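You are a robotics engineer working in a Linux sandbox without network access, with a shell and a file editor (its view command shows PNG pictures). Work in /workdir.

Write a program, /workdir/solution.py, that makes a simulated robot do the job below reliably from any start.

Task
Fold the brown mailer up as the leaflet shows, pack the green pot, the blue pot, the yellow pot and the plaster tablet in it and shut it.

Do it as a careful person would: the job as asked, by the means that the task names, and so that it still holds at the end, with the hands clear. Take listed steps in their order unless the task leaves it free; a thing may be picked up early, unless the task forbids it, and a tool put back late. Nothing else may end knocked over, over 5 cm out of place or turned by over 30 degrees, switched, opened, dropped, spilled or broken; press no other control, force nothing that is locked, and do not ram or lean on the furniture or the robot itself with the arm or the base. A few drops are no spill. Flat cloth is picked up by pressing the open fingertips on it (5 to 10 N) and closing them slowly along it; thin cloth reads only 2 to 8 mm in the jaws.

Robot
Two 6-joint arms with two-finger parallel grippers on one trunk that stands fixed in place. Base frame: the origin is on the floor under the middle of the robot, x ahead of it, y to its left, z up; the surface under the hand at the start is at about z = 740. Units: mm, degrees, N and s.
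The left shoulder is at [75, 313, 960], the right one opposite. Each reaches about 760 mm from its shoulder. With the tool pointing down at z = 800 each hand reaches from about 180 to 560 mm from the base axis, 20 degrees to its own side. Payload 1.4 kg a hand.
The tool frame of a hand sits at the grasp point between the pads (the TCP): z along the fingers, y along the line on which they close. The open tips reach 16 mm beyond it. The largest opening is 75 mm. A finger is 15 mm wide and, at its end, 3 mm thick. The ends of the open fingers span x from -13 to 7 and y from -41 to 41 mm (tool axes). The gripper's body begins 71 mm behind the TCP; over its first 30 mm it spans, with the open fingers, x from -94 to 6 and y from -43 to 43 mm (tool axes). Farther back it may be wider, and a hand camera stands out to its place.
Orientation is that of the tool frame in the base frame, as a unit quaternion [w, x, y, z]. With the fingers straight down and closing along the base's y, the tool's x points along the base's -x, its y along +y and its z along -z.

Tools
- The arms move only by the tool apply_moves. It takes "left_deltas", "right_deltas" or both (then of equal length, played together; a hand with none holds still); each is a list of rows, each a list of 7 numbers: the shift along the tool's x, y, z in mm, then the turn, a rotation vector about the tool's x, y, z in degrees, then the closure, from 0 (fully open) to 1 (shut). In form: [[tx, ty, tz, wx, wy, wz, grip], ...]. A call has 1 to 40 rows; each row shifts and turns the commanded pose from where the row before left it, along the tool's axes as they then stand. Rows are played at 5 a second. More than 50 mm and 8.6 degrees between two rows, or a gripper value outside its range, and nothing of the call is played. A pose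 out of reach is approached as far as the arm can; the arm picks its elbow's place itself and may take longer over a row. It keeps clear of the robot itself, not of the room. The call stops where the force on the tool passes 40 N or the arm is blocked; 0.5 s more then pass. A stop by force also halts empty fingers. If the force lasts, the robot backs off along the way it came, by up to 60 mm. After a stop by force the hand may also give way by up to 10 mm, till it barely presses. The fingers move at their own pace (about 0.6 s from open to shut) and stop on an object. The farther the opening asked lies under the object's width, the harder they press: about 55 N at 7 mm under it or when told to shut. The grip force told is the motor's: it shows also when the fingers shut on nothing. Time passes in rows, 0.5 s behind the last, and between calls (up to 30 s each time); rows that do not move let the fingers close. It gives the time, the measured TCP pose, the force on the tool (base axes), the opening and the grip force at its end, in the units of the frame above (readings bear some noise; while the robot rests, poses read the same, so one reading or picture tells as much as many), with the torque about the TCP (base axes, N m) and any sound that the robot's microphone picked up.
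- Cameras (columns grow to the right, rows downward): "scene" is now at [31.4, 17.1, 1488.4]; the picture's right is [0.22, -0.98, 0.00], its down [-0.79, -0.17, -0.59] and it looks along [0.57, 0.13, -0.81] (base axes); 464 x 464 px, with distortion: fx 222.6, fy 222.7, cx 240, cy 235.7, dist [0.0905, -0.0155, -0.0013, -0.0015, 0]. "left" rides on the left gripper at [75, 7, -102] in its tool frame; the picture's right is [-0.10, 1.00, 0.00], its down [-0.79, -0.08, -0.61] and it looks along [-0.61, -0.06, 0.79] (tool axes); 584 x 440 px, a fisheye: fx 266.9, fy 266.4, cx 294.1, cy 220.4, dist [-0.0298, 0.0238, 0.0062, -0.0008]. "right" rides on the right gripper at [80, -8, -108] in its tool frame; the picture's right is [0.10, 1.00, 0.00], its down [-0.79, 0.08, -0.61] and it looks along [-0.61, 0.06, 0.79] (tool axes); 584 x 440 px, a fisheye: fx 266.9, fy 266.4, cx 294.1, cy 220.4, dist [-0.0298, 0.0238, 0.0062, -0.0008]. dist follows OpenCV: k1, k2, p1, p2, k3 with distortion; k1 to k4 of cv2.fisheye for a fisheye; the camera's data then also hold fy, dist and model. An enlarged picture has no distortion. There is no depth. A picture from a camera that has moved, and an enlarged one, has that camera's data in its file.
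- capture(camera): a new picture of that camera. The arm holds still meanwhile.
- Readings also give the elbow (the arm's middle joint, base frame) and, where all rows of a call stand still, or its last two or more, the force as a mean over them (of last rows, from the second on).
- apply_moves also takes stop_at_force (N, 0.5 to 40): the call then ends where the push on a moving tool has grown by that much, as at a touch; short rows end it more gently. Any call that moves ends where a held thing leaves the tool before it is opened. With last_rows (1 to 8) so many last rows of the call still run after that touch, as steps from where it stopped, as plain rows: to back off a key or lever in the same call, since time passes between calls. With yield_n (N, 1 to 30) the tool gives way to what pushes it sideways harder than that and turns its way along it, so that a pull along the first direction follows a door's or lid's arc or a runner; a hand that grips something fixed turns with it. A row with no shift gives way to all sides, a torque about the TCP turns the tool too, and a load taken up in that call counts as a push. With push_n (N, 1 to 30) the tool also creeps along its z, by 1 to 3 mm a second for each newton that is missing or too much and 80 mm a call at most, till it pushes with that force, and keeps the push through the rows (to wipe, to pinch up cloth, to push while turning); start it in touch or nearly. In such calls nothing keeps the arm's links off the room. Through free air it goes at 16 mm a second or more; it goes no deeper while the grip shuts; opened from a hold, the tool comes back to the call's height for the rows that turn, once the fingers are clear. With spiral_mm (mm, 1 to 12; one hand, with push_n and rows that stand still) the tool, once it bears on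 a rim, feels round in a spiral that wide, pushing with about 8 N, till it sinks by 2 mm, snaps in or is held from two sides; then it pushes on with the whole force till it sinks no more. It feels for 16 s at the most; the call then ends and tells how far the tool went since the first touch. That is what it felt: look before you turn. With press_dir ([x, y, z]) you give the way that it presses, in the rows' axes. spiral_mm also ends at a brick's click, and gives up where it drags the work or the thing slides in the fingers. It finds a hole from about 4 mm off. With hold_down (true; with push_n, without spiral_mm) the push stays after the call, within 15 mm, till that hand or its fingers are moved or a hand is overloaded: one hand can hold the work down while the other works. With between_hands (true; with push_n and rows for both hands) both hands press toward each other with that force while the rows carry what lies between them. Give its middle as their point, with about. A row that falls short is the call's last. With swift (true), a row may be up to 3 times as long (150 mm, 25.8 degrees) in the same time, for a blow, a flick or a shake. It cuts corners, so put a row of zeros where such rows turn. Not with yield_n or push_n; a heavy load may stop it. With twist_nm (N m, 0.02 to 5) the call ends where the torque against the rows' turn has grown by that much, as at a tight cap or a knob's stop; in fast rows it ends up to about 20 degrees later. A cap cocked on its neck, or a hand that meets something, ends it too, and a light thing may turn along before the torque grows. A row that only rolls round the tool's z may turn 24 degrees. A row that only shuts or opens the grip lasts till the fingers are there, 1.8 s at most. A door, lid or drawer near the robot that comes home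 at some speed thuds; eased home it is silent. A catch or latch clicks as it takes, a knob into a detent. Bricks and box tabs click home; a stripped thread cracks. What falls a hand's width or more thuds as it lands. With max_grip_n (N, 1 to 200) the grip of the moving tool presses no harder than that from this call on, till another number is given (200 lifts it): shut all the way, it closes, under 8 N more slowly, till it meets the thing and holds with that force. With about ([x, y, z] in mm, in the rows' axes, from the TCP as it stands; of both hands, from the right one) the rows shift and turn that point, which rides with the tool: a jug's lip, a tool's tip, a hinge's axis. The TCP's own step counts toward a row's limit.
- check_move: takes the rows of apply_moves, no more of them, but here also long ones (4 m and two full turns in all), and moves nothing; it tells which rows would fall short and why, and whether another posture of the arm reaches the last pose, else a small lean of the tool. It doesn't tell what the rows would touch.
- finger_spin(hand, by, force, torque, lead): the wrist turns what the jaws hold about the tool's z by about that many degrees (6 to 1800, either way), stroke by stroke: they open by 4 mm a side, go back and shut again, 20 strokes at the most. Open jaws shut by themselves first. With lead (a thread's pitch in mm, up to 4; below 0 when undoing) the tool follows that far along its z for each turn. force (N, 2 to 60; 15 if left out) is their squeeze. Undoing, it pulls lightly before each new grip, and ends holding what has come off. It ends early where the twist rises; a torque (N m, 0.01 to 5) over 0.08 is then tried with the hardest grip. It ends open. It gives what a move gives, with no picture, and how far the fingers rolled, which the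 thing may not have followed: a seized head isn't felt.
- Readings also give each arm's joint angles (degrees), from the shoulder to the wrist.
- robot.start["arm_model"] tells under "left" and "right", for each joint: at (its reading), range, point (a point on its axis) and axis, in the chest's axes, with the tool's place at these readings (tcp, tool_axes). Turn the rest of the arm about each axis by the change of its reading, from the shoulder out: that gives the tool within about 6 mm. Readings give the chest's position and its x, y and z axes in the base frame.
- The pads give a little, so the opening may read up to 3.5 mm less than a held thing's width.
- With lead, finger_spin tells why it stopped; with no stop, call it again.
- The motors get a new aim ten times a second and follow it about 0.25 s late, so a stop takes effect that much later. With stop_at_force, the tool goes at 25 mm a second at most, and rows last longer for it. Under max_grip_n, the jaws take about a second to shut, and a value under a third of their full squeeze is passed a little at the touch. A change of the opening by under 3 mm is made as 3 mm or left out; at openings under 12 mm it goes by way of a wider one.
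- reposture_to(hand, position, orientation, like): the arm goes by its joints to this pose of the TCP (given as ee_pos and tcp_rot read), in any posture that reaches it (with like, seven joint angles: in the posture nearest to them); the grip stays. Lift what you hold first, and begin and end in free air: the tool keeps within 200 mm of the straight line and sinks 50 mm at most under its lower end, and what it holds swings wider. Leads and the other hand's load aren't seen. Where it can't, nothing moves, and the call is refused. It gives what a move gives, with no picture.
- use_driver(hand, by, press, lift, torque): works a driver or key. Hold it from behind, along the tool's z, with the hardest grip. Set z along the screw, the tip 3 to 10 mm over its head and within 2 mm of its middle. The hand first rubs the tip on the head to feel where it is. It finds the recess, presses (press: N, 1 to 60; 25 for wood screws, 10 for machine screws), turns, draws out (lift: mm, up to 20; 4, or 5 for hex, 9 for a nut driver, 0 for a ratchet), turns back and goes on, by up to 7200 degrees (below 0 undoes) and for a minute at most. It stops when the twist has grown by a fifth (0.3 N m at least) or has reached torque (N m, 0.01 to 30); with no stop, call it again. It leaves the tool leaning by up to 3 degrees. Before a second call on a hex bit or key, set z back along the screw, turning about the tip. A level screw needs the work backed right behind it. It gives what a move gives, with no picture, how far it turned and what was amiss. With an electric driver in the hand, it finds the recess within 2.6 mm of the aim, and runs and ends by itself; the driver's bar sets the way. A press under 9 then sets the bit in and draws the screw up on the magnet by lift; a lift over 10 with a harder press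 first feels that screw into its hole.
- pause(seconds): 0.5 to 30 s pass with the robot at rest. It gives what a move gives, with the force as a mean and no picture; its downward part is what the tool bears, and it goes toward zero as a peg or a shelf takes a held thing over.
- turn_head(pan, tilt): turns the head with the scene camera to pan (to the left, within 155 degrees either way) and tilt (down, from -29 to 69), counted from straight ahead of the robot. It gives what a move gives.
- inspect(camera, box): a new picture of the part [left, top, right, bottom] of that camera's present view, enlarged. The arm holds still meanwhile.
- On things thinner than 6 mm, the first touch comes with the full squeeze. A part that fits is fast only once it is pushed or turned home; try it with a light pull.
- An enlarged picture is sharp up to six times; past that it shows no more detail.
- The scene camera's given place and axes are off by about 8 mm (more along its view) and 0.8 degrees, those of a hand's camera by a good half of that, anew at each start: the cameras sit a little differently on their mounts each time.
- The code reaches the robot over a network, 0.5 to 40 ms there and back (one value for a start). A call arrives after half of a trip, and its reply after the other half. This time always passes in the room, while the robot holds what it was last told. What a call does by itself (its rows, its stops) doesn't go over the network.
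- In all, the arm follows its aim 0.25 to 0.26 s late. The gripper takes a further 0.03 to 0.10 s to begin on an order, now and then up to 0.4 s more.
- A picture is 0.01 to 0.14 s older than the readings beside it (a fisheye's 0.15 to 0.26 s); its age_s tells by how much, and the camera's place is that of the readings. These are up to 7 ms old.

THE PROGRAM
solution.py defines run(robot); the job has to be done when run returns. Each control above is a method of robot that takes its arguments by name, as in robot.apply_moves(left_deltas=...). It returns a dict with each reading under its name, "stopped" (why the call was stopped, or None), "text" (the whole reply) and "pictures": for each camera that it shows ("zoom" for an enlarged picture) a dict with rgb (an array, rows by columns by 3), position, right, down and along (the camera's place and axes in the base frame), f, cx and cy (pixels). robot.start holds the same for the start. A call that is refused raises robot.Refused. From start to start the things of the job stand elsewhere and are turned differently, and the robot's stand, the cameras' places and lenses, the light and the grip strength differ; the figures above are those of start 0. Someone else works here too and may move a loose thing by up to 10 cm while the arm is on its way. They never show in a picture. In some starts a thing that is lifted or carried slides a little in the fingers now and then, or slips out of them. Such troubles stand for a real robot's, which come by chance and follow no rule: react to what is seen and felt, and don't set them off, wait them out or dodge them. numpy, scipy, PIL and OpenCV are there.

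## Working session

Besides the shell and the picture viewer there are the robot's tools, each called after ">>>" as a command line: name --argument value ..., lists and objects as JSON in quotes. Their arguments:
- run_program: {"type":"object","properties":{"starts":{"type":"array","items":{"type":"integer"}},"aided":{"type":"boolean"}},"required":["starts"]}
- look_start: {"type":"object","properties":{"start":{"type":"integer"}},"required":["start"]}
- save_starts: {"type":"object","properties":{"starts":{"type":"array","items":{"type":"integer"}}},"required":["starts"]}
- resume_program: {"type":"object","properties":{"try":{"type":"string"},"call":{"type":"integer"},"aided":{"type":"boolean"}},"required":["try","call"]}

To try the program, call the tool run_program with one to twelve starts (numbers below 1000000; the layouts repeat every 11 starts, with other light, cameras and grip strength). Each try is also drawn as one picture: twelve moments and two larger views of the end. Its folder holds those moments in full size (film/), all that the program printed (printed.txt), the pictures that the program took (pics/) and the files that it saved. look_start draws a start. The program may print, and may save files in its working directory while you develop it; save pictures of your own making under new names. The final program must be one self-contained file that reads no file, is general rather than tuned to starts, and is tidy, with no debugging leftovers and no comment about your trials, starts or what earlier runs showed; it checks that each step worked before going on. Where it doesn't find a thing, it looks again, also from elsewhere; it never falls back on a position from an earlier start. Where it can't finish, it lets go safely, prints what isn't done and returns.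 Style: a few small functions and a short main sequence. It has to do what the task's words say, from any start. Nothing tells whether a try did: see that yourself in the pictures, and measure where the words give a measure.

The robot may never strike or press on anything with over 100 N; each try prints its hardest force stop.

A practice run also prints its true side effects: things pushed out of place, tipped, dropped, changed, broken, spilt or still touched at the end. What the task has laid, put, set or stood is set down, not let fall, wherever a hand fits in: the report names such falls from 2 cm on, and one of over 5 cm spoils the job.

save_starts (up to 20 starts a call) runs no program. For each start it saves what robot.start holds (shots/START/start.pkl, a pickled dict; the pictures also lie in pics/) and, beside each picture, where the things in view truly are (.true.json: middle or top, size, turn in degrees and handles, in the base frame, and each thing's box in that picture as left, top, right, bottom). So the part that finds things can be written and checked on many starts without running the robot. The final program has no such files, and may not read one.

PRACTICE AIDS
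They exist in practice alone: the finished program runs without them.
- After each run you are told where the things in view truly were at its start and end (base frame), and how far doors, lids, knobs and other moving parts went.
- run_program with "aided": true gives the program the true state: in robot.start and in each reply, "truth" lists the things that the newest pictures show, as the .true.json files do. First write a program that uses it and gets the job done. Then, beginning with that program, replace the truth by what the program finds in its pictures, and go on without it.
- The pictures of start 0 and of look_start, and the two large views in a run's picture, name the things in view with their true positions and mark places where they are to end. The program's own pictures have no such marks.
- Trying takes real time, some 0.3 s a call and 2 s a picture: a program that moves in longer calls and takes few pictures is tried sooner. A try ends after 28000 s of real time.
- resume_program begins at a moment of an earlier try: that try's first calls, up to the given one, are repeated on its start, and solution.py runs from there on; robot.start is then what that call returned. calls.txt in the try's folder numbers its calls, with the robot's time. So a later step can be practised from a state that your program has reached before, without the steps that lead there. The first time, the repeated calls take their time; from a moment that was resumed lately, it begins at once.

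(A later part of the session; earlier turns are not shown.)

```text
truly, at the start (base frame, mm): brown mailer middle [546.0, 142.0, 741.0], turned 94.0 degrees; green pot middle [653.0, 343.0, 754.0], turned 71.0 degrees; brown mailer inside top [542.0, 141.0, 743.0], turned 94.0 degrees; blue pot middle [538.0, 375.0, 754.0], turned 69.0 degrees; yellow pot middle [485.0, -148.0, 754.0], turned -66.0 degrees; plaster tablet middle [590.0, -258.0, 750.0], turned 106.0 degrees; brown mailer right lid wing middle [391.0, 241.0, 741.0], turned to 0.0 degrees (shut 90.0, open 0.0); brown mailer right back ear middle [465.0, 257.0, 741.0], turned to 0.0 degrees (shut 90.0, open 0.0); brown mailer tuck flap middle [330.0, 126.0, 741.0], turned to -0.0 degrees (shut 90.0, open 0.0); brown mailer lid middle [399.0, 131.0, 741.0], turned to -0.0 degrees (shut 90.0, open 0.0); brown mailer right wall top middle [535.0, 299.0, 741.0], turned to 0.0 degrees (shut 90.0, open 0.0); brown mailer right inner wall middle [533.0, 327.0, 741.0], turned to 0.0 degrees (shut 90.0, open 0.0); brown mailer right outer wall middle [537.0, 270.0, 741.0], turned to -0.0 degrees (shut 90.0, open 0.0); brown mailer back wall middle [472.0, 136.0, 741.0], turned to -0.0 degrees (shut 90.0, open 0.0); tall blue weir middle [550.0, -400.0, 784.0], turned -90.0 degrees; middle yellow weir middle [550.0, -440.0, 779.0], turned -90.0 degrees
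truly, at the end (base frame, mm): brown mailer middle [412.0, 36.0, 741.0], turned -96.0 degrees; green pot middle [408.0, -23.0, 757.0], turned -26.0 degrees; brown mailer inside top [416.0, 35.0, 743.0], turned -96.0 degrees; blue pot middle [415.0, 12.0, 757.0], turned -35.0 degrees; yellow pot middle [413.0, 49.0, 757.0], turned -7.0 degrees; plaster tablet middle [416.0, 83.0, 753.0], turned 173.0 degrees; tall blue weir middle [550.0, -400.0, 784.0], turned -90.0 degrees; middle yellow weir middle [550.0, -440.0, 779.0], turned -90.0 degrees; low green weir middle [550.0, -360.0, 774.0], turned -90.0 degrees; trap lid middle [438.0, -595.0, 753.0], turned -90.0 degrees; brown mailer left wall top middle [422.0, 135.0, 792.0], turned to 94.8 degrees (shut 90.0, open 0.0); brown mailer left outer wall middle [422.0, 139.0, 767.0], turned to 89.5 degrees (shut 90.0, open 0.0); brown mailer left inner wall middle [421.0, 132.0, 767.0], turned to 84.3 degrees (shut 90.0, open 0.0); brown mailer left lid wing middle [421.0, 124.0, 772.0], turned to 100.5 degrees (shut 90.0, open 0.0); brown mailer right wall top middle [402.0, -64.0, 793.0], turned to 84.4 degrees (shut 90.0, open 0.0); brown mailer right front ear middle [374.0, -61.0, 766.0], turned to 89.4 degrees (shut 90.0, open 0.0)
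truly, parts that move: brown mailer right lid wing turns from 90 (shut) to 0 (open) degrees: 0 at the start, -0.5 to 167.5 on the way, 96.7 at the end; brown mailer right back ear turns from 90 (shut) to 0 (open) degrees: 0 at the start, 0 to 172 on the way, 89.4 at the end; brown mailer tuck flap turns from 90 (shut) to 0 (open) degrees: -0 at the start, -0.7 to 127.7 on the way, 88.2 at the end; brown mailer lid turns from 90 (shut) to 0 (open) degrees: -0 at the start, -3 to 91.3 on the way, 91.3 at the end; brown mailer right wall top turns from 90 (shut) to 0 (open) degrees: 0 at the start, 0 to 94.5 on the way, 84.4 at the end; brown mailer right inner wall turns from 90 (shut) to 0 (open) degrees: 0 at the start, 0 to 109.6 on the way, 94.7 at the end; brown mailer right outer wall turns from 90 (shut) to 0 (open) degrees: -0 at the start, -0 to 92.1 on the way, 89.5 at the end; brown mailer back wall turns from 90 (shut) to 0 (open) degrees: -0 at the start, -0 to 140.5 on the way, 91.5 at the end
rolling the left wall over: stopped in row 7 (left hand): the force on the tool passed its limit at 40 N (the readings are from after the stop); the commanded pose is now the measured one
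The mailer is folded, packed and shut.

start 103: the program ran to its end; ended at 728 s after 438 calls; force stops 0; side effects: none; picture: runs/107_start103/film.png
truly, at the start (base frame, mm): brown mailer middle [490.0, 81.0, 741.0], turned -116.0 degrees; green pot middle [663.0, 235.0, 754.0], turned -34.0 degrees; brown mailer inside top [494.0, 79.0, 743.0], turned -116.0 degrees; blue pot middle [499.0, 378.0, 754.0], turned 138.0 degrees; yellow pot middle [496.0, -136.0, 754.0], turned -46.0 degrees; plaster tablet middle [512.0, -251.0, 750.0], turned 88.0 degrees; brown mailer right inner wall middle [407.0, -85.0, 741.0], turned to 0.0 degrees (shut 90.0, open 0.0); brown mailer right wall top middle [420.0, -60.0, 741.0], turned to 0.0 degrees (shut 90.0, open 0.0); brown mailer right front ear middle [371.0, 5.0, 741.0], turned to -0.0 degrees (shut 90.0, open 0.0); brown mailer right outer wall middle [433.0, -34.0, 741.0], turned to -0.0 degrees (shut 90.0, open 0.0); brown mailer right back ear middle [502.0, -60.0, 741.0], turned to 0.0 degrees (shut 90.0, open 0.0); brown mailer front wall middle [424.0, 114.0, 741.0], turned to 0.0 degrees (shut 90.0, open 0.0); brown mailer left front ear middle [479.0, 222.0, 741.0], turned to -0.0 degrees (shut 90.0, open 0.0); brown mailer right lid wing middle [573.0, -84.0, 741.0], turned to 0.0 degrees (shut 90.0, open 0.0); brown mailer back wall middle [557.0, 48.0, 741.0], turned to -0.0 degrees (shut 90.0, open 0.0); brown mailer left outer wall middle [548.0, 196.0, 741.0], turned to -0.0 degrees (shut 90.0, open 0.0)
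truly, at the end (base frame, mm): brown mailer middle [432.0, 45.0, 741.0], turned -94.0 degrees; green pot middle [433.0, -19.0, 757.0], turned -121.0 degrees; brown mailer inside top [436.0, 44.0, 743.0], turned -94.0 degrees; blue pot middle [434.0, 22.0, 757.0], turned 36.0 degrees; yellow pot middle [433.0, 58.0, 757.0], turned 17.0 degrees; plaster tablet middle [437.0, 93.0, 753.0], turned 177.0 degrees; trap lid middle [488.0, -545.0, 753.0], turned -90.0 degrees; brown mailer left wall top middle [439.0, 145.0, 793.0], turned to 89.5 degrees (shut 90.0, open 0.0); middle yellow weir middle [600.0, -390.0, 779.0], turned -90.0 degrees; tall blue weir middle [600.0, -350.0, 784.0], turned -90.0 degrees; brown mailer left outer wall middle [439.0, 148.0, 767.0], turned to 89.4 degrees (shut 90.0, open 0.0); brown mailer left inner wall middle [438.0, 141.0, 768.0], turned to 89.7 degrees (shut 90.0, open 0.0); brown mailer left lid wing middle [439.0, 134.0, 772.0], turned to 98.9 degrees (shut 90.0, open 0.0); low green weir middle [600.0, -310.0, 774.0], turned -90.0 degrees; brown mailer right wall top middle [426.0, -55.0, 793.0], turned to 89.5 degrees (shut 90.0, open 0.0); brown mailer right front ear middle [398.0, -53.0, 766.0], turned to 89.4 degrees (shut 90.0, open 0.0)
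truly, parts that move: brown mailer right inner wall turns from 90 (shut) to 0 (open) degrees: 0 at the start, 0 to 107.1 on the way, 89.7 at the end; brown mailer right wall top turns from 90 (shut) to 0 (open) degrees: 0 at the start, 0 to 98.2 on the way, 89.5 at the end; brown mailer right front ear turns from 90 (shut) to 0 (open) degrees: -0 at the start, -0.7 to 172 on the way, 89.4 at the end; brown mailer right outer wall turns from 90 (shut) to 0 (open) degrees: -0 at the start, -0.1 to 90.8 on the way, 89.4 at the end; brown mailer right back ear turns from 90 (shut) to 0 (open) degrees: 0 at the start, 0 to 172 on the way, 89.4 at the end; brown mailer front wall turns from 90 (shut) to 0 (open) degrees: 0 at the start, 0 to 90.7 on the way, 89 at the end; brown mailer left front ear turns from 90 (shut) to 0 (open) degrees: -0 at the start, -0 to 172 on the way, 89.4 at the end; brown mailer right lid wing turns from 90 (shut) to 0 (open) degrees: 0 at the start, -0.6 to 164.9 on the way, 94.7 at the end
The mailer is folded, packed and shut.

start 104: the program ran to its end; ended at 686 s after 403 calls; force stops 0; side effects: none; picture: runs/107_start104/film.png
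truly, at the start (base frame, mm): brown mailer middle [441.0, -25.0, 741.0], turned -90.0 degrees; green pot middle [515.0, 218.0, 754.0], turned 84.0 degrees; brown mailer inside top [445.0, -25.0, 743.0], turned -90.0 degrees; blue pot middle [615.0, 246.0, 754.0], turned -45.0 degrees; yellow pot middle [630.0, -264.0, 754.0], turned -81.0 degrees; plaster tablet middle [435.0, -302.0, 750.0], turned -66.0 degrees; brown mailer right front ear middle [367.0, -146.0, 741.0], turned to -0.0 degrees (shut 90.0, open 0.0); brown mailer front wall middle [366.0, -25.0, 741.0], turned to 0.0 degrees (shut 90.0, open 0.0); brown mailer right outer wall middle [441.0, -154.0, 741.0], turned to -0.0 degrees (shut 90.0, open 0.0); brown mailer right wall top middle [440.0, -183.0, 741.0], turned to 0.0 degrees (shut 90.0, open 0.0); brown mailer right inner wall middle [440.0, -211.0, 741.0], turned to 0.0 degrees (shut 90.0, open 0.0); brown mailer right back ear middle [514.0, -147.0, 741.0], turned to 0.0 degrees (shut 90.0, open 0.0); brown mailer back wall middle [515.0, -26.0, 741.0], turned to -0.0 degrees (shut 90.0, open 0.0); brown mailer left front ear middle [368.0, 96.0, 741.0], turned to -0.0 degrees (shut 90.0, open 0.0); brown mailer left outer wall middle [441.0, 104.0, 741.0], turned to -0.0 degrees (shut 90.0, open 0.0); brown mailer right lid wing middle [589.0, -136.0, 741.0], turned to 0.0 degrees (shut 90.0, open 0.0)
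truly, at the end (base frame, mm): brown mailer middle [402.0, -2.0, 741.0], turned -93.0 degrees; green pot middle [397.0, -60.0, 757.0], turned -2.0 degrees; brown mailer inside top [406.0, -2.0, 743.0], turned -93.0 degrees; blue pot middle [402.0, -24.0, 757.0], turned -130.0 degrees; yellow pot middle [405.0, 13.0, 757.0], turned 0.0 degrees; plaster tablet middle [408.0, 47.0, 753.0], turned -6.0 degrees; tall blue weir middle [550.0, -450.0, 784.0], turned -90.0 degrees; low green weir middle [550.0, -410.0, 774.0], turned -90.0 degrees; middle yellow weir middle [550.0, -490.0, 779.0], turned -90.0 degrees; brown mailer right wall top middle [396.0, -102.0, 793.0], turned to 81.0 degrees (shut 90.0, open 0.0); brown mailer right front ear middle [368.0, -100.0, 766.0], turned to 89.4 degrees (shut 90.0, open 0.0); brown mailer right outer wall middle [396.0, -105.0, 767.0], turned to 89.5 degrees (shut 90.0, open 0.0); brown mailer right inner wall middle [397.0, -98.0, 769.0], turned to 98.1 degrees (shut 90.0, open 0.0); trap lid middle [438.0, -645.0, 753.0], turned -90.0 degrees; brown mailer right lid wing middle [398.0, -92.0, 772.0], turned to 96.0 degrees (shut 90.0, open 0.0); brown mailer left wall top middle [409.0, 98.0, 792.0], turned to 94.9 degrees (shut 90.0, open 0.0)
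truly, parts that move: brown mailer right front ear turns from 90 (shut) to 0 (open) degrees: -0 at the start, -0.7 to 172 on the way, 89.4 at the end; brown mailer front wall turns from 90 (shut) to 0 (open) degrees: 0 at the start, 0 to 90.4 on the way, 89 at the end; brown mailer right outer wall turns from 90 (shut) to 0 (open) degrees: -0 at the start, -0 to 91 on the way, 89.5 at the end; brown mailer right wall top turns from 90 (shut) to 0 (open) degrees: 0 at the start, 0 to 94.9 on the way, 81 at the end; brown mailer right inner wall turns from 90 (shut) to 0 (open) degrees: 0 at the start, 0 to 109.3 on the way, 98.1 at the end; brown mailer right back ear turns from 90 (shut) to 0 (open) degrees: 0 at the start, 0 to 172 on the way, 89.4 at the end; brown mailer back wall turns from 90 (shut) to 0 (open) degrees: -0 at the start, -0 to 140.4 on the way, 91.5 at the end; brown mailer left front ear turns from 90 (shut) to 0 (open) degrees: -0 at the start, -0 to 172 on the way, 89.4 at the end
The mailer is folded, packed and shut.

start 105: the program ran to its end; ended at 689 s after 413 calls; force stops 0; side effects: none; picture: runs/107_start105/film.png
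truly, at the start (base frame, mm): brown mailer middle [400.0, -27.0, 741.0], turned -118.0 degrees; green pot middle [348.0, 265.0, 754.0], turned 46.0 degrees; brown mailer inside top [404.0, -28.0, 743.0], turned -118.0 degrees; blue pot middle [561.0, 302.0, 754.0], turned 134.0 degrees; yellow pot middle [297.0, -377.0, 754.0], turned 50.0 degrees; plaster tablet middle [426.0, -240.0, 750.0], turned -130.0 degrees; brown mailer left front ear middle [392.0, 115.0, 741.0], turned to -0.0 degrees (shut 90.0, open 0.0); brown mailer front wall middle [334.0, 8.0, 741.0], turned to 0.0 degrees (shut 90.0, open 0.0); brown mailer left outer wall middle [461.0, 87.0, 741.0], turned to -0.0 degrees (shut 90.0, open 0.0); brown mailer right wall top middle [326.0, -166.0, 741.0], turned to 0.0 degrees (shut 90.0, open 0.0); brown mailer right outer wall middle [340.0, -140.0, 741.0], turned to -0.0 degrees (shut 90.0, open 0.0); brown mailer right inner wall middle [313.0, -191.0, 741.0], turned to 0.0 degrees (shut 90.0, open 0.0); brown mailer right front ear middle [279.0, -99.0, 741.0], turned to -0.0 degrees (shut 90.0, open 0.0); brown mailer left wall top middle [474.0, 113.0, 741.0], turned to 0.0 degrees (shut 90.0, open 0.0); brown mailer left inner wall middle [487.0, 138.0, 741.0], turned to 0.0 degrees (shut 90.0, open 0.0); brown mailer right back ear middle [408.0, -168.0, 741.0], turned to 0.0 degrees (shut 90.0, open 0.0)
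truly, at the end (base frame, mm): brown mailer middle [389.0, -9.0, 741.0], turned -92.0 degrees; green pot middle [392.0, -68.0, 757.0], turned -37.0 degrees; brown mailer inside top [393.0, -9.0, 743.0], turned -92.0 degrees; blue pot middle [392.0, -30.0, 757.0], turned 42.0 degrees; yellow pot middle [391.0, 7.0, 757.0], turned -152.0 degrees; plaster tablet middle [395.0, 42.0, 753.0], turned -4.0 degrees; tall blue weir middle [450.0, -450.0, 784.0], turned -90.0 degrees; low green weir middle [450.0, -410.0, 774.0], turned -90.0 degrees; middle yellow weir middle [450.0, -490.0, 779.0], turned -90.0 degrees; trap lid middle [338.0, -645.0, 753.0], turned -90.0 degrees; brown mailer right wall top middle [386.0, -109.0, 793.0], turned to 88.4 degrees (shut 90.0, open 0.0); brown mailer right front ear middle [357.0, -108.0, 766.0], turned to 89.4 degrees (shut 90.0, open 0.0); brown mailer right outer wall middle [385.0, -113.0, 767.0], turned to 89.4 degrees (shut 90.0, open 0.0); brown mailer right inner wall middle [386.0, -106.0, 768.0], turned to 90.8 degrees (shut 90.0, open 0.0); brown mailer left wall top middle [392.0, 91.0, 793.0], turned to 85.8 degrees (shut 90.0, open 0.0); brown mailer right lid wing middle [387.0, -99.0, 772.0], turned to 96.4 degrees (shut 90.0, open 0.0)
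truly, parts that move: brown mailer left front ear turns from 90 (shut) to 0 (open) degrees: -0 at the start, -0 to 172 on the way, 89.4 at the end; brown mailer front wall turns from 90 (shut) to 0 (open) degrees: 0 at the start, 0 to 90.4 on the way, 89 at the end; brown mailer left outer wall turns from 90 (shut) to 0 (open) degrees: -0 at the start, -1.8 to 90.8 on the way, 89.5 at the end; brown mailer right wall top turns from 90 (shut) to 0 (open) degrees: 0 at the start, 0 to 98.3 on the way, 88.4 at the end; brown mailer right outer wall turns from 90 (shut) to 0 (open) degrees: -0 at the start, -0 to 91 on the way, 89.4 at the end; brown mailer right inner wall turns from 90 (shut) to 0 (open) degrees: 0 at the start, 0 to 103.7 on the way, 90.8 at the end; brown mailer right front ear turns from 90 (shut) to 0 (open) degrees: -0 at the start, -0.7 to 172 on the way, 89.4 at the end; brown mailer left wall top turns from 90 (shut) to 0 (open) degrees: 0 at the start, 0 to 98.1 on the way, 85.8 at the end
The mailer is folded, packed and shut.

start 106: the program ran to its end; ended at 860 s after 607 calls; force stops 0; side effects: none; picture: runs/107_start106/film.png
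truly, at the start (base frame, mm): brown mailer middle [482.0, 59.0, 741.0], turned 135.0 degrees; green pot middle [510.0, 243.0, 754.0], turned 5.0 degrees; brown mailer inside top [479.0, 56.0, 743.0], turned 135.0 degrees; blue pot middle [626.0, 227.0, 754.0], turned -115.0 degrees; yellow pot middle [387.0, -287.0, 754.0], turned 50.0 degrees; plaster tablet middle [547.0, -275.0, 750.0], turned -179.0 degrees; brown mailer tuck flap middle [329.0, -95.0, 741.0], turned to -0.0 degrees (shut 90.0, open 0.0); brown mailer lid middle [378.0, -46.0, 741.0], turned to -0.0 degrees (shut 90.0, open 0.0); brown mailer left lid wing middle [456.0, -123.0, 741.0], turned to 0.0 degrees (shut 90.0, open 0.0); brown mailer right lid wing middle [299.0, 31.0, 741.0], turned to 0.0 degrees (shut 90.0, open 0.0); brown mailer back wall middle [429.0, 6.0, 741.0], turned to -0.0 degrees (shut 90.0, open 0.0); brown mailer left back ear middle [516.0, -78.0, 741.0], turned to 0.0 degrees (shut 90.0, open 0.0); brown mailer right back ear middle [344.0, 92.0, 741.0], turned to 0.0 degrees (shut 90.0, open 0.0); brown mailer left outer wall middle [574.0, -31.0, 741.0], turned to -0.0 degrees (shut 90.0, open 0.0); brown mailer right outer wall middle [390.0, 150.0, 741.0], turned to -0.0 degrees (shut 90.0, open 0.0); brown mailer right inner wall middle [349.0, 190.0, 741.0], turned to 0.0 degrees (shut 90.0, open 0.0)
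truly, at the end (base frame, mm): brown mailer middle [427.0, -38.0, 741.0], turned -101.0 degrees; green pot middle [413.0, -97.0, 757.0], turned -87.0 degrees; brown mailer inside top [431.0, -38.0, 743.0], turned -101.0 degrees; blue pot middle [420.0, -62.0, 757.0], turned 160.0 degrees; yellow pot middle [428.0, -27.0, 757.0], turned 130.0 degrees; plaster tablet middle [437.0, 7.0, 753.0], turned 168.0 degrees; low green weir middle [550.0, -460.0, 774.0], turned -90.0 degrees; tall blue weir middle [550.0, -500.0, 784.0], turned -90.0 degrees; brown mailer right wall top middle [408.0, -136.0, 793.0], turned to 88.5 degrees (shut 90.0, open 0.0); middle yellow weir middle [550.0, -540.0, 779.0], turned -90.0 degrees; brown mailer right outer wall middle [408.0, -140.0, 767.0], turned to 89.4 degrees (shut 90.0, open 0.0); brown mailer right front ear middle [381.0, -131.0, 766.0], turned to 89.4 degrees (shut 90.0, open 0.0); brown mailer right inner wall middle [409.0, -133.0, 768.0], turned to 90.7 degrees (shut 90.0, open 0.0); brown mailer right lid wing middle [411.0, -127.0, 772.0], turned to 95.0 degrees (shut 90.0, open 0.0); trap lid middle [438.0, -695.0, 753.0], turned -90.0 degrees; brown mailer left wall top middle [445.0, 61.0, 793.0], turned to 88.4 degrees (shut 90.0, open 0.0)
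truly, parts that move: brown mailer tuck flap turns from 90 (shut) to 0 (open) degrees: -0 at the start, -0.6 to 126.2 on the way, 88.1 at the end; brown mailer lid turns from 90 (shut) to 0 (open) degrees: -0 at the start, -1 to 91.4 on the way, 91.4 at the end; brown mailer left lid wing turns from 90 (shut) to 0 (open) degrees: 0 at the start, -0.1 to 169.6 on the way, 101.4 at the end; brown mailer right lid wing turns from 90 (shut) to 0 (open) degrees: 0 at the start, -0.6 to 164.5 on the way, 95 at the end; brown mailer back wall turns from 90 (shut) to 0 (open) degrees: -0 at the start, -0 to 140.3 on the way, 91.4 at the end; brown mailer left back ear turns from 90 (shut) to 0 (open) degrees: 0 at the start, -5.9 to 172 on the way, 89.4 at the end; brown mailer right back ear turns from 90 (shut) to 0 (open) degrees: 0 at the start, 0 to 172 on the way, 89.4 at the end; brown mailer left outer wall turns from 90 (shut) to 0 (open) degrees: -0 at the start, -1.9 to 90.8 on the way, 89.4 at the end
The mailer is folded, packed and shut.

start 107: the program ran to its end; ended at 772 s after 457 calls; force stops 0; side effects: none; picture: runs/107_start107/film.png
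truly, at the start (base frame, mm): brown mailer middle [362.0, 94.0, 741.0], turned -127.0 degrees; green pot middle [273.0, 293.0, 754.0], turned 148.0 degrees; brown mailer inside top [365.0, 92.0, 743.0], turned -127.0 degrees; blue pot middle [394.0, 297.0, 754.0], turned 88.0 degrees; yellow pot middle [589.0, -264.0, 754.0], turned 10.0 degrees; plaster tablet middle [337.0, -213.0, 750.0], turned 156.0 degrees; brown mailer right inner wall middle [251.0, -55.0, 741.0], turned to 0.0 degrees (shut 90.0, open 0.0); brown mailer right wall top middle [267.0, -33.0, 741.0], turned to 0.0 degrees (shut 90.0, open 0.0); brown mailer right outer wall middle [285.0, -9.0, 741.0], turned to -0.0 degrees (shut 90.0, open 0.0); brown mailer right back ear middle [348.0, -46.0, 741.0], turned to 0.0 degrees (shut 90.0, open 0.0); brown mailer left front ear middle [375.0, 235.0, 741.0], turned to -0.0 degrees (shut 90.0, open 0.0); brown mailer right front ear middle [231.0, 41.0, 741.0], turned to -0.0 degrees (shut 90.0, open 0.0); brown mailer front wall middle [302.0, 139.0, 741.0], turned to 0.0 degrees (shut 90.0, open 0.0); brown mailer left outer wall middle [438.0, 198.0, 741.0], turned to -0.0 degrees (shut 90.0, open 0.0); brown mailer left wall top middle [456.0, 221.0, 741.0], turned to 0.0 degrees (shut 90.0, open 0.0); brown mailer right lid wing middle [415.0, -83.0, 741.0], turned to 0.0 degrees (shut 90.0, open 0.0)
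truly, at the end (base frame, mm): brown mailer middle [402.0, 25.0, 741.0], turned -97.0 degrees; green pot middle [400.0, -33.0, 757.0], turned -25.0 degrees; brown mailer inside top [406.0, 25.0, 743.0], turned -97.0 degrees; blue pot middle [400.0, 3.0, 757.0], turned -2.0 degrees; yellow pot middle [408.0, 40.0, 757.0], turned 94.0 degrees; plaster tablet middle [411.0, 76.0, 753.0], turned 172.0 degrees; tall blue weir middle [450.0, -400.0, 784.0], turned -90.0 degrees; middle yellow weir middle [450.0, -440.0, 779.0], turned -90.0 degrees; low green weir middle [450.0, -360.0, 774.0], turned -90.0 degrees; trap lid middle [338.0, -595.0, 753.0], turned -90.0 degrees; brown mailer left wall top middle [413.0, 125.0, 793.0], turned to 80.9 degrees (shut 90.0, open 0.0); brown mailer left front ear middle [385.0, 128.0, 766.0], turned to 89.4 degrees (shut 90.0, open 0.0); brown mailer left outer wall middle [414.0, 128.0, 767.0], turned to 89.5 degrees (shut 90.0, open 0.0); brown mailer left inner wall middle [413.0, 121.0, 769.0], turned to 98.1 degrees (shut 90.0, open 0.0); brown mailer left lid wing middle [413.0, 113.0, 772.0], turned to 100.4 degrees (shut 90.0, open 0.0); trap tank middle [520.0, -608.0, 792.0], turned -90.0 degrees
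truly, parts that move: brown mailer right inner wall turns from 90 (shut) to 0 (open) degrees: 0 at the start, 0 to 100.4 on the way, 98.5 at the end; brown mailer right wall top turns from 90 (shut) to 0 (open) degrees: 0 at the start, 0 to 95.1 on the way, 80.6 at the end; brown mailer right outer wall turns from 90 (shut) to 0 (open) degrees: -0 at the start, -0 to 91 on the way, 89.5 at the end; brown mailer right back ear turns from 90 (shut) to 0 (open) degrees: 0 at the start, 0 to 172 on the way, 89.4 at the end; brown mailer left front ear turns from 90 (shut) to 0 (open) degrees: -0 at the start, -0 to 172 on the way, 89.4 at the end; brown mailer right front ear turns from 90 (shut) to 0 (open) degrees: -0 at the start, -0.7 to 172 on the way, 89.4 at the end; brown mailer front wall turns from 90 (shut) to 0 (open) degrees: 0 at the start, 0 to 90 on the way, 89 at the end; brown mailer left outer wall turns from 90 (shut) to 0 (open) degrees: -0 at the start, -1.6 to 90.8 on the way, 89.5 at the end
The mailer is folded, packed and shut.

start 108: the program ran to its end; ended at 727 s after 427 calls; force stops 0; side effects: none; picture: runs/107_start108/film.png
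truly, at the start (base frame, mm): brown mailer middle [374.0, 130.0, 741.0], turned -73.0 degrees; green pot middle [277.0, 379.0, 754.0], turned 16.0 degrees; brown mailer inside top [378.0, 131.0, 743.0], turned -73.0 degrees; blue pot middle [415.0, 406.0, 754.0], turned 127.0 degrees; yellow pot middle [312.0, -234.0, 754.0], turned 88.0 degrees; plaster tablet middle [337.0, -110.0, 750.0], turned -118.0 degrees; brown mailer right front ear middle [339.0, -7.0, 741.0], turned to -0.0 degrees (shut 90.0, open 0.0); brown mailer front wall middle [303.0, 109.0, 741.0], turned to 0.0 degrees (shut 90.0, open 0.0); brown mailer right outer wall middle [411.0, 6.0, 741.0], turned to -0.0 degrees (shut 90.0, open 0.0); brown mailer left wall top middle [329.0, 281.0, 741.0], turned to 0.0 degrees (shut 90.0, open 0.0); brown mailer left outer wall middle [337.0, 254.0, 741.0], turned to -0.0 degrees (shut 90.0, open 0.0); brown mailer right wall top middle [419.0, -21.0, 741.0], turned to 0.0 degrees (shut 90.0, open 0.0); brown mailer left inner wall middle [321.0, 308.0, 741.0], turned to 0.0 degrees (shut 90.0, open 0.0); brown mailer right inner wall middle [427.0, -48.0, 741.0], turned to 0.0 degrees (shut 90.0, open 0.0); brown mailer left back ear middle [409.0, 267.0, 741.0], turned to 0.0 degrees (shut 90.0, open 0.0); brown mailer left front ear middle [269.0, 225.0, 741.0], turned to -0.0 degrees (shut 90.0, open 0.0)
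truly, at the end (base frame, mm): brown mailer middle [402.0, 30.0, 741.0], turned -97.0 degrees; green pot middle [397.0, -31.0, 757.0], turned -145.0 degrees; brown mailer inside top [406.0, 29.0, 743.0], turned -97.0 degrees; blue pot middle [401.0, 6.0, 757.0], turned 17.0 degrees; yellow pot middle [402.0, 42.0, 757.0], turned 110.0 degrees; plaster tablet middle [409.0, 77.0, 753.0], turned -7.0 degrees; middle yellow weir middle [450.0, -390.0, 779.0], turned -90.0 degrees; tall blue weir middle [450.0, -350.0, 784.0], turned -90.0 degrees; trap lid middle [338.0, -545.0, 753.0], turned -90.0 degrees; low green weir middle [450.0, -310.0, 774.0], turned -90.0 degrees; brown mailer left wall top middle [414.0, 129.0, 793.0], turned to 83.8 degrees (shut 90.0, open 0.0); brown mailer left front ear middle [385.0, 132.0, 766.0], turned to 89.4 degrees (shut 90.0, open 0.0); brown mailer left outer wall middle [414.0, 133.0, 767.0], turned to 89.5 degrees (shut 90.0, open 0.0); trap tank middle [520.0, -559.0, 792.0], turned -90.0 degrees; brown mailer left inner wall middle [413.0, 125.0, 769.0], turned to 95.3 degrees (shut 90.0, open 0.0); brown mailer left lid wing middle [413.0, 118.0, 772.0], turned to 100.8 degrees (shut 90.0, open 0.0)
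truly, parts that move: brown mailer right front ear turns from 90 (shut) to 0 (open) degrees: -0 at the start, -0.6 to 172 on the way, 89.4 at the end; brown mailer front wall turns from 90 (shut) to 0 (open) degrees: 0 at the start, 0 to 89.9 on the way, 89 at the end; brown mailer right outer wall turns from 90 (shut) to 0 (open) degrees: -0 at the start, -0 to 91 on the way, 89.5 at the end; brown mailer left wall top turns from 90 (shut) to 0 (open) degrees: 0 at the start, 0 to 98.1 on the way, 83.8 at the end; brown mailer left outer wall turns from 90 (shut) to 0 (open) degrees: -0 at the start, -1.8 to 90.8 on the way, 89.5 at the end; brown mailer right wall top turns from 90 (shut) to 0 (open) degrees: 0 at the start, 0 to 95.4 on the way, 85.2 at the end; brown mailer left inner wall turns from 90 (shut) to 0 (open) degrees: 0 at the start, 0 to 101.7 on the way, 95.3 at the end; brown mailer right inner wall turns from 90 (shut) to 0 (open) degrees: 0 at the start, 0 to 103.7 on the way, 94 at the end
The mailer is folded, packed and shut.

start 109: the program ran to its end; ended at 808 s after 529 calls; force stops 0; side effects: none; picture: runs/107_start109/film.png
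truly, at the start (base frame, mm): brown mailer middle [557.0, -10.0, 741.0], turned 61.0 degrees; green pot middle [452.0, 253.0, 754.0], turned 21.0 degrees; brown mailer inside top [553.0, -8.0, 743.0], turned 61.0 degrees; blue pot middle [337.0, 216.0, 754.0], turned 168.0 degrees; yellow pot middle [463.0, -281.0, 754.0], turned 83.0 degrees; plaster tablet middle [375.0, -225.0, 750.0], turned -108.0 degrees; brown mailer left inner wall middle [466.0, -173.0, 741.0], turned to 0.0 degrees (shut 90.0, open 0.0); brown mailer left back ear middle [434.0, -80.0, 741.0], turned to 0.0 degrees (shut 90.0, open 0.0); brown mailer left wall top middle [480.0, -148.0, 741.0], turned to 0.0 degrees (shut 90.0, open 0.0); brown mailer left lid wing middle [374.0, -35.0, 741.0], turned to 0.0 degrees (shut 90.0, open 0.0); brown mailer left outer wall middle [494.0, -123.0, 741.0], turned to -0.0 degrees (shut 90.0, open 0.0); brown mailer tuck flap middle [367.0, 95.0, 741.0], turned to -0.0 degrees (shut 90.0, open 0.0); brown mailer left front ear middle [562.0, -152.0, 741.0], turned to -0.0 degrees (shut 90.0, open 0.0); brown mailer lid middle [428.0, 61.0, 741.0], turned to -0.0 degrees (shut 90.0, open 0.0); brown mailer right lid wing middle [481.0, 158.0, 741.0], turned to 0.0 degrees (shut 90.0, open 0.0); brown mailer back wall middle [492.0, 26.0, 741.0], turned to -0.0 degrees (shut 90.0, open 0.0)
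truly, at the end (base frame, mm): brown mailer middle [401.0, -41.0, 741.0], turned -94.0 degrees; green pot middle [402.0, -101.0, 757.0], turned -58.0 degrees; brown mailer inside top [405.0, -41.0, 743.0], turned -94.0 degrees; blue pot middle [402.0, -64.0, 757.0], turned 95.0 degrees; yellow pot middle [401.0, -27.0, 757.0], turned -179.0 degrees; plaster tablet middle [407.0, 8.0, 753.0], turned -7.0 degrees; low green weir middle [500.0, -460.0, 774.0], turned -90.0 degrees; tall blue weir middle [500.0, -500.0, 784.0], turned -90.0 degrees; middle yellow weir middle [500.0, -540.0, 779.0], turned -90.0 degrees; brown mailer right wall top middle [394.0, -141.0, 792.0], turned to 91.9 degrees (shut 90.0, open 0.0); brown mailer right front ear middle [366.0, -139.0, 766.0], turned to 89.4 degrees (shut 90.0, open 0.0); brown mailer right outer wall middle [394.0, -144.0, 767.0], turned to 89.4 degrees (shut 90.0, open 0.0); brown mailer right inner wall middle [394.0, -137.0, 768.0], turned to 87.3 degrees (shut 90.0, open 0.0); brown mailer right lid wing middle [395.0, -131.0, 772.0], turned to 94.5 degrees (shut 90.0, open 0.0); trap lid middle [388.0, -695.0, 753.0], turned -90.0 degrees; brown mailer left wall top middle [408.0, 59.0, 792.0], turned to 94.1 degrees (shut 90.0, open 0.0)
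truly, parts that move: brown mailer left inner wall turns from 90 (shut) to 0 (open) degrees: 0 at the start, 0 to 111 on the way, 85 at the end; brown mailer left back ear turns from 90 (shut) to 0 (open) degrees: 0 at the start, -6.1 to 172 on the way, 89.4 at the end; brown mailer left wall top turns from 90 (shut) to 0 (open) degrees: 0 at the start, 0 to 98.3 on the way, 94.1 at the end; brown mailer left lid wing turns from 90 (shut) to 0 (open) degrees: 0 at the start, -1.5 to 170.2 on the way, 101.7 at the end; brown mailer left outer wall turns from 90 (shut) to 0 (open) degrees: -0 at the start, -1.7 to 90.8 on the way, 89.5 at the end; brown mailer tuck flap turns from 90 (shut) to 0 (open) degrees: -0 at the start, -1.4 to 123.3 on the way, 88.1 at the end; brown mailer left front ear turns from 90 (shut) to 0 (open) degrees: -0 at the start, -0 to 172 on the way, 89.5 at the end; brown mailer lid turns from 90 (shut) to 0 (open) degrees: -0 at the start, -1.3 to 91.4 on the way, 91.4 at the end
The mailer is folded, packed and shut.
```

View /workdir/runs/107_start100/film.png

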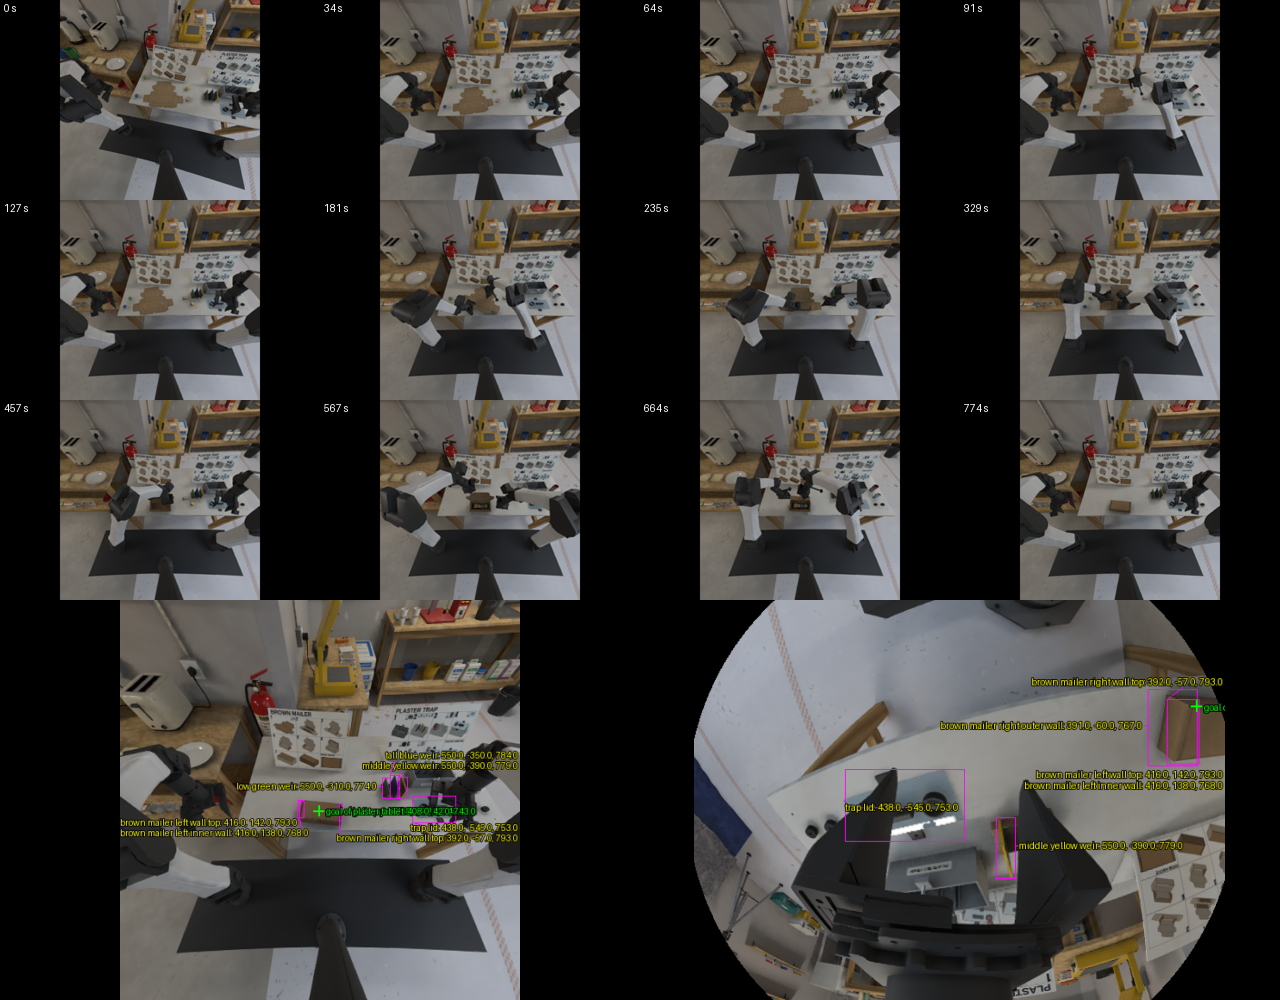

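```bash
cd /workdir/runs/107_start100; tail -28 calls.txt | tr '\n' ';'; ls pics/*.png | tail -22 | tr '\n' ' '
```

```text
418 707.6 s apply_moves;419 710.1 s apply_moves;420 715.6 s pause;421 718.8 s apply_moves;422 722.8 s apply_moves;423 724.9 s apply_moves;424 725.2 s capture;425 725.3 s inspect;426 725.7 s capture;427 731.5 s apply_moves;428 732.3 s reposture_to;429 733.0 s reposture_to;430 733.8 s reposture_to;431 734.5 s reposture_to;432 734.6 s inspect;433 739.2 s apply_moves;434 739.6 s capture;435 739.6 s inspect;436 751.9 s apply_moves;437 755.4 s apply_moves;438 755.8 s capture;439 755.8 s inspect;440 762.6 s apply_moves;441 767.9 s apply_moves;442 768.3 s capture;443 768.3 s inspect;444 768.8 s capture;445 774.2 s apply_moves;pics/442_zoom.png pics/444_right.png pics/445_zoom.png pics/447_right.png pics/448_zoom.png pics/450_right.png pics/451_zoom.png pics/453_right.png pics/454_zoom.png pics/462_right.png pics/463_zoom.png pics/471_right.png pics/472_zoom.png pics/473_right.png pics/479_zoom.png pics/482_left.png pics/483_zoom.png pics/486_right.png pics/487_zoom.png pics/490_right.png pics/491_zoom.png pics/492_right.png 
```

```bash
cd /workdir; p=runs/107_start100/pics; python3 mont.py m.png 3 1 $p/454_zoom.png $p/471_right.png $p/472_zoom.png $p/473_right.png $p/490_right.png $p/492_right.png; cat src/f_move.py
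```

```text
from e_find import *

# ---------------------------------------------------------------- moving

class Trouble(Exception):
    """A step did not go as it should."""


def require(good, complaint):
    if not good:
        raise Trouble(complaint)


Aim = namedtuple('Aim', 'pose width tip force')
NONE = np.zeros(3)
OPEN = 75
MOST_GIVE = 8.4                   # degrees; a joint that ends a call farther from its command counts as blocked
SHOULDERS = 150, 880              # x and z of the front lower edge of the plate that bears the arms


def tool(z, x):
    """The tool's axes from the way the fingers point and the side that the camera is on."""
    x = unit(x - z * (x @ z))
    return np.array([x, np.cross(z, x), z]).T


def shifted(aim, shift):
    return aim._replace(pose=Pose(shift) @ aim.pose)


def fingertip(pose, width, finger):
    """The tip of the finger on a given side, or the middle between the two, in the tool's frame."""
    return vec(1, np.sign(pose[:, 1] @ finger) * width / 2, 16)


class Hand(Arm):
    """An arm in motion. Places on the mailer are written for the right hand; the left one mirrors them."""

    def __init__(self, rig, h):
        super().__init__(rig.reply, h)
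        self.rig, self.h, self.mirror = rig, h, vec(SIGN[h], 1, 1)
        self.aim, self.sense = None, np.zeros(6)
        self.restart()

    def restart(self):
        self.command, self.goal = reading_pose(self.rig.reply, self.h), self.joints()

    def slacken(self):
        """Makes the measured pose the commanded one."""
        self.restart()
        x, y, z, w = map(float, Rotation.from_matrix(self.command.Q).as_quat())
        with suppress(self.rig.robot.Refused):
            self.rig.note(self.rig.robot.reposture_to(hand=self.h, position=self.command.p.tolist(), orientation=[w, x, y, z],
                                                      like=self.rig.reply[self.h + '_joint angles']))

    def joints(self):
        return vec(self.rig.reply[self.h + '_joint angles'])[JOINTS] + self.error

    def pose(self):
        return self.forward(self.joints())[0]

    def width(self):
        return self.rig.reply[self.h + '_grip_width']

    def at(self, p, Q, width, force=NONE, finger=NONE, frame=None):
        """The aim that puts the fingertips at a place of the mailer's frame and pushes there with a force."""
        frame = frame or self.rig.mailer.pose
        Q = frame.Q @ (self.mirror[:, None] * Q * (1, SIGN[self.h], 1))
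        tip = fingertip(Q, width, frame.Q @ (self.mirror * finger))
        return Aim(Pose(frame(self.mirror * p) - Q @ tip, Q), width, tip, frame.Q @ (self.mirror * force))

    def tip(self, frame=None):
        """Where the fingertip of the last aim is, in the mailer's frame."""
        return self.mirror * (frame or self.rig.mailer.pose).inv()(self.pose()(self.aim.tip))

    def upright(self, p, lean, width):
        """The aim over a place in the room, leaning away from the shoulder."""
        away = heading(bearing(p - self.points[0]))
        Q = tool(turn(np.cross(away, Z) * lean) @ -Z, -away)
        return Aim(Pose(p - Q @ (1, 0, 16), Q), width, vec(1, 0, 16), NONE)

    def lean_to_reach(self, p):
        return max(0, (np.linalg.norm((p - self.points[0])[:2]) - 455) / 4.4)

    def facing(self, aim):
        return vec(bearing(aim.pose.p - self.points[0]), 30, 90, 45, 90, 0)

    def reaches(self, aim, elbow=15):
        """Whether the aim is in reach, with some room to spare, the elbow bent and the hand clear of the shoulders."""
        q, miss = self.inverse(aim.pose, self.facing(aim))
        hand = hand_spheres(aim.pose, aim.width)
        gap = np.hypot(np.maximum(0, hand[:, 0] - SHOULDERS[0]), np.maximum(0, SHOULDERS[1] - hand[:, 2])) - hand[:, 3]
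        return miss < 1 and q[2] > elbow and (np.abs(q[:, None] - self.limits) > 7).all() and gap.min() > 28

    def solve(self, near, aim, leeway=10):
        q, miss = self.inverse(aim.pose, near)
        require(miss < leeway, 'a place is out of reach')
        return q

    def target(self, aim, q, last):
        """The pose to command so that the soft joints come to rest at q, pushing as aimed."""
        _, points, axes = self.forward(q)
        self.sense = np.where(np.abs(q - self.goal) > .15, np.sign(q - self.goal), self.sense)
        give = np.degrees(np.cross(axes, aim.pose(aim.tip) - points) @ aim.force / 1000 / SPRING)
        self.aim, self.goal = aim, q
        q = q - self.error + give / max(1, last * np.abs(give).max() / MOST_GIVE) + FRICTION * self.sense
        return self.forward(np.clip(q, *(self.limits + (.7, -.7)).T))[0]

    def rows_to(self, pose, step):
        return int(max(np.linalg.norm(pose.p - self.command.p) / step, np.linalg.norm(pose.minus(self.command)[3:]) / 8)) + 1

    def rows(self, pose, width, n):
        Q, shift = self.command.Q, (pose.p - self.command.p) / n
        spin = rotvec(Q.T @ pose.Q) / n
        self.command = pose
        return [[*map(float, np.r_[shift @ Q @ turn(spin * i), spin, np.clip(1 - width / OPEN, 0, 1)])] for i in range(n)]

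    def go(self, *aims, step=15, **options):
        """Through the aims, in straight lines."""
        self.rig.move({self: aims}, step, **options)

    def lag(self):
        """How far the fingertip is short of its aim."""
        return self.aim.pose(self.aim.tip) - self.pose()(self.aim.tip)

    def insist(self, *aims, beyond=NONE, step=12):
        """Through the aims one by one, aiming as far beyond each as the soft arm was short of the last. Gives that shift."""
        for aim in aims:
            self.go(shifted(aim, beyond), step=step)
            beyond = .2 * beyond + .8 * self.lag()
            beyond *= min(1, 30 / np.linalg.norm(beyond))
        return beyond

    def swing(self, q, width):
        """Aims that lead to a posture with all joints turning evenly, but high enough to clear the mailer and the things."""
        postures, card, floor = np.linspace(self.goal, q, int(np.abs(q - self.goal).max() / 5.5) + 2), self.rig.mailer.points(), TABLE + 110
        poses = [self.forward(a)[0] for a in postures]
        for a, pose in zip(postures, poses):
            spheres = self.spheres(a, max(width, self.width()))
            for rise in range(0, 160, 20):
                if (cdist(spheres[:, :3] + rise * Z, card).min(1) > spheres[:, 3] + 18).all():
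                    break
                floor = max(floor, pose.p[2] + rise + 20)
        return [Aim(Pose(max(0, floor - pose.p[2]) * Z) @ pose, width, vec(1, 0, 16), NONE) for pose in poses]

    def within_reach(self, aim):
        """The aim, with the wrist leaning towards the shoulder as far as it takes to reach it."""
        tip = aim.pose(aim.tip)
        axis = np.cross(heading(bearing(tip - self.points[0])), Z)
        leaning = (aim._replace(pose=aim.pose.moved(np.r_[NONE, lean * axis], tip)) for lean in range(0, 31, 5))
        return next(filter(self.reaches, leaning), aim)

    def travel(self, aim):
        aim = self.within_reach(aim)
        self.go(*self.swing(self.solve(self.facing(aim), aim), aim.width), aim, step=48, leeway=150)
        if np.linalg.norm(self.lag()) > 15:
            self.slacken()
            self.go(aim)

    def let_go(self, width, back=60, then=NONE):
        """Opens where it is, draws back along the fingers, and goes on by a shift in the mailer's frame."""
        pose, tip = Pose(self.pose().p, self.aim.pose.Q), self.aim.tip
        drawn = pose @ Pose((0, 0, -back))
        aims = [Aim(pose, self.aim.width, tip, NONE), *(Aim(p, width, tip, NONE) for p in (pose, pose, drawn))]
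        away = self.within_reach(shifted(aims[-1], self.rig.mailer.pose.Q @ (self.mirror * then)))
        self.go(*aims, away, step=22, leeway=150, max_grip_n=200)

    def home(self):
        aim = self.upright(vec(290, -400 * SIGN[self.h], TABLE + 200), 0, OPEN)
        if np.abs(self.command.minus(aim.pose)).max() > 20:
            self.travel(aim)

    def withdraw(self, back=80):
        """Leaves whatever it touches, along the fingers and upwards, and goes home."""
        self.slacken()
        self.aim = Aim(self.pose(), self.width(), vec(1, 0, 16), NONE)
        if self.pose().p[2] < TABLE + 205:
            self.let_go(min(OPEN, self.width() + 24), back, vec(0, 40 - back / 2, 120 - back))
        self.home()


class Rig:
    """The robot, and what it knows of the mailer."""

    def __init__(self, robot):
        self.robot, self.reply, self.clicks, self.tries = robot, robot.start, 0, 0
        self.hands = {h: Hand(self, h) for h in (L, R)}
        self.head, self.lens = Pose(), robot.start['pictures']['scene']
        self.mailer, self.holder, self.load, self.table, self.lid_bent = Mailer(Pose()), None, None, None, False

    def note(self, reply):
        self.reply = reply
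        self.clicks += 'click' in str(reply.get('heard'))

    def move(self, ways, step=15, slow=1, leeway=10, again=6, **options):
        """Takes one hand or both through their aims, by so many mm a row at most and so many rows an aim at least."""
        rows, ends = {hand.h + '_deltas': [] for hand in ways}, [0]
        postures = [list(accumulate(aims, partial(hand.solve, leeway=leeway), initial=hand.goal))[1:] for hand, aims in ways.items()]
        for aims, qs in zip(zip(*ways.values()), zip(*postures)):
            poses = [hand.target(aim, q, aim is ways[hand][-1]) for hand, aim, q in zip(ways, aims, qs)]
            n = max(slow, *(hand.rows_to(pose, step) for hand, pose in zip(ways, poses)))
            ends.append(ends[-1] + n)
            for hand, aim, pose in zip(ways, aims, poses):
                rows[hand.h + '_deltas'] += hand.rows(pose, aim.width, n)
        for i in range(0, ends[-1], 40):
            self.note(self.robot.apply_moves(**{k: r[i:i + 40] for k, r in rows.items()}, **options))
            stop = self.reply['stopped'] or any('out of reach' in k for k in self.reply) and 'the arms were in each other\'s way'
            if stop:
                for hand in self.hands.values() if self.reply['stopped'] else ways:
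                    hand.restart() if self.reply['stopped'] else hand.slacken()
                # Springy card that gives way between wide jaws is taken for a thing that was lost.
                row = re.search(r'row (\d+) \((left|right).*left the tool', stop)
                require(row and again and not self.load and self.hands[row[2]].width() > 1, stop)
                for hand in self.hands.values():
                    if hand not in ways and hand.aim:
                        hand.go(hand.aim, leeway=150, again=0)
                done, wider = np.searchsorted(ends[1:], i + int(row[1])), 3 * (again < 5)
                rest = {hand: [aim._replace(width=aim.width + wider * (aim.width > 12)) for aim in aims[done:]] for hand, aims in ways.items()}
                return self.move(rest, step, slow, leeway, again - 1, **options)

    def wait(self, seconds):
        self.note(self.robot.pause(seconds=seconds))

    def view(self, picture, pose):
        spheres = np.vstack([hand.spheres(hand.joints(), hand.width()) for hand in self.hands.values()])
        return View(picture, pose, spheres[np.linalg.norm(spheres[:, :3] - pose.p, axis=1) > spheres[:, 3] + 8])

    def from_hand(self, hand):
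        time.sleep(.3)
        picture = self.robot.capture(camera=hand.h)['pictures'][hand.h]
        hand.seen_from = hand.inverse(camera_pose(picture) @ hand.told_mount.inv(), hand.joints() - hand.error)[0]
        return self.view(picture, hand.forward(hand.seen_from + hand.error)[0] @ hand.mount)

    def from_head(self, points=None):
        """The scene camera's view, or the part of it that holds the points, enlarged."""
        if points is None:
            picture = self.lens = self.robot.capture(camera='scene')['pictures']['scene']
        else:
            size = np.array(self.lens['rgb'].shape[1::-1])
            uv = project(self.lens, camera_pose(self.lens) @ self.head, points)
            half = np.clip((np.ptp(uv, axis=0) / size).max() / 2, 1 / 12, .5) * size
            middle = np.clip((uv.min(0) + uv.max(0)) / 2, half, size - half)
            picture = self.robot.inspect(camera='scene', box=[*map(float, np.r_[middle - half, middle + half])])['pictures']['zoom']
        return self.view(picture, camera_pose(picture) @ self.head)

    def look(self, hand=None, expect=None, doubt=None):
        """Finds the mailer anew. expect: hinges' likely angles; doubt: hinges' ranges to search."""
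        def settled(start):
            corners = start.pose(np.vstack(start.solids()))
            return settle([*views, self.from_head(corners + 45 * unit(corners - corners.mean(0)))], start, doubt or {})

        expected, views = self.mailer.folded(expect or {}), [self.from_hand(hand)] if hand else []
        mailer, quality = settled(expected)
        for enough, spread in ((.5, 50), (.3, 180)):
            if quality < enough:
                rough = find_mailer(self.from_head(), expected, expected.pose.p, 200, yaw_of(expected.pose) + np.arange(-spread, spread + 1, 5))
                mailer, quality = max((mailer, quality), settled(rough), key=lambda r: r[1])
        require(quality > .3, 'the mailer is not to be made out')
        self.mailer = mailer
        return mailer.angles
```

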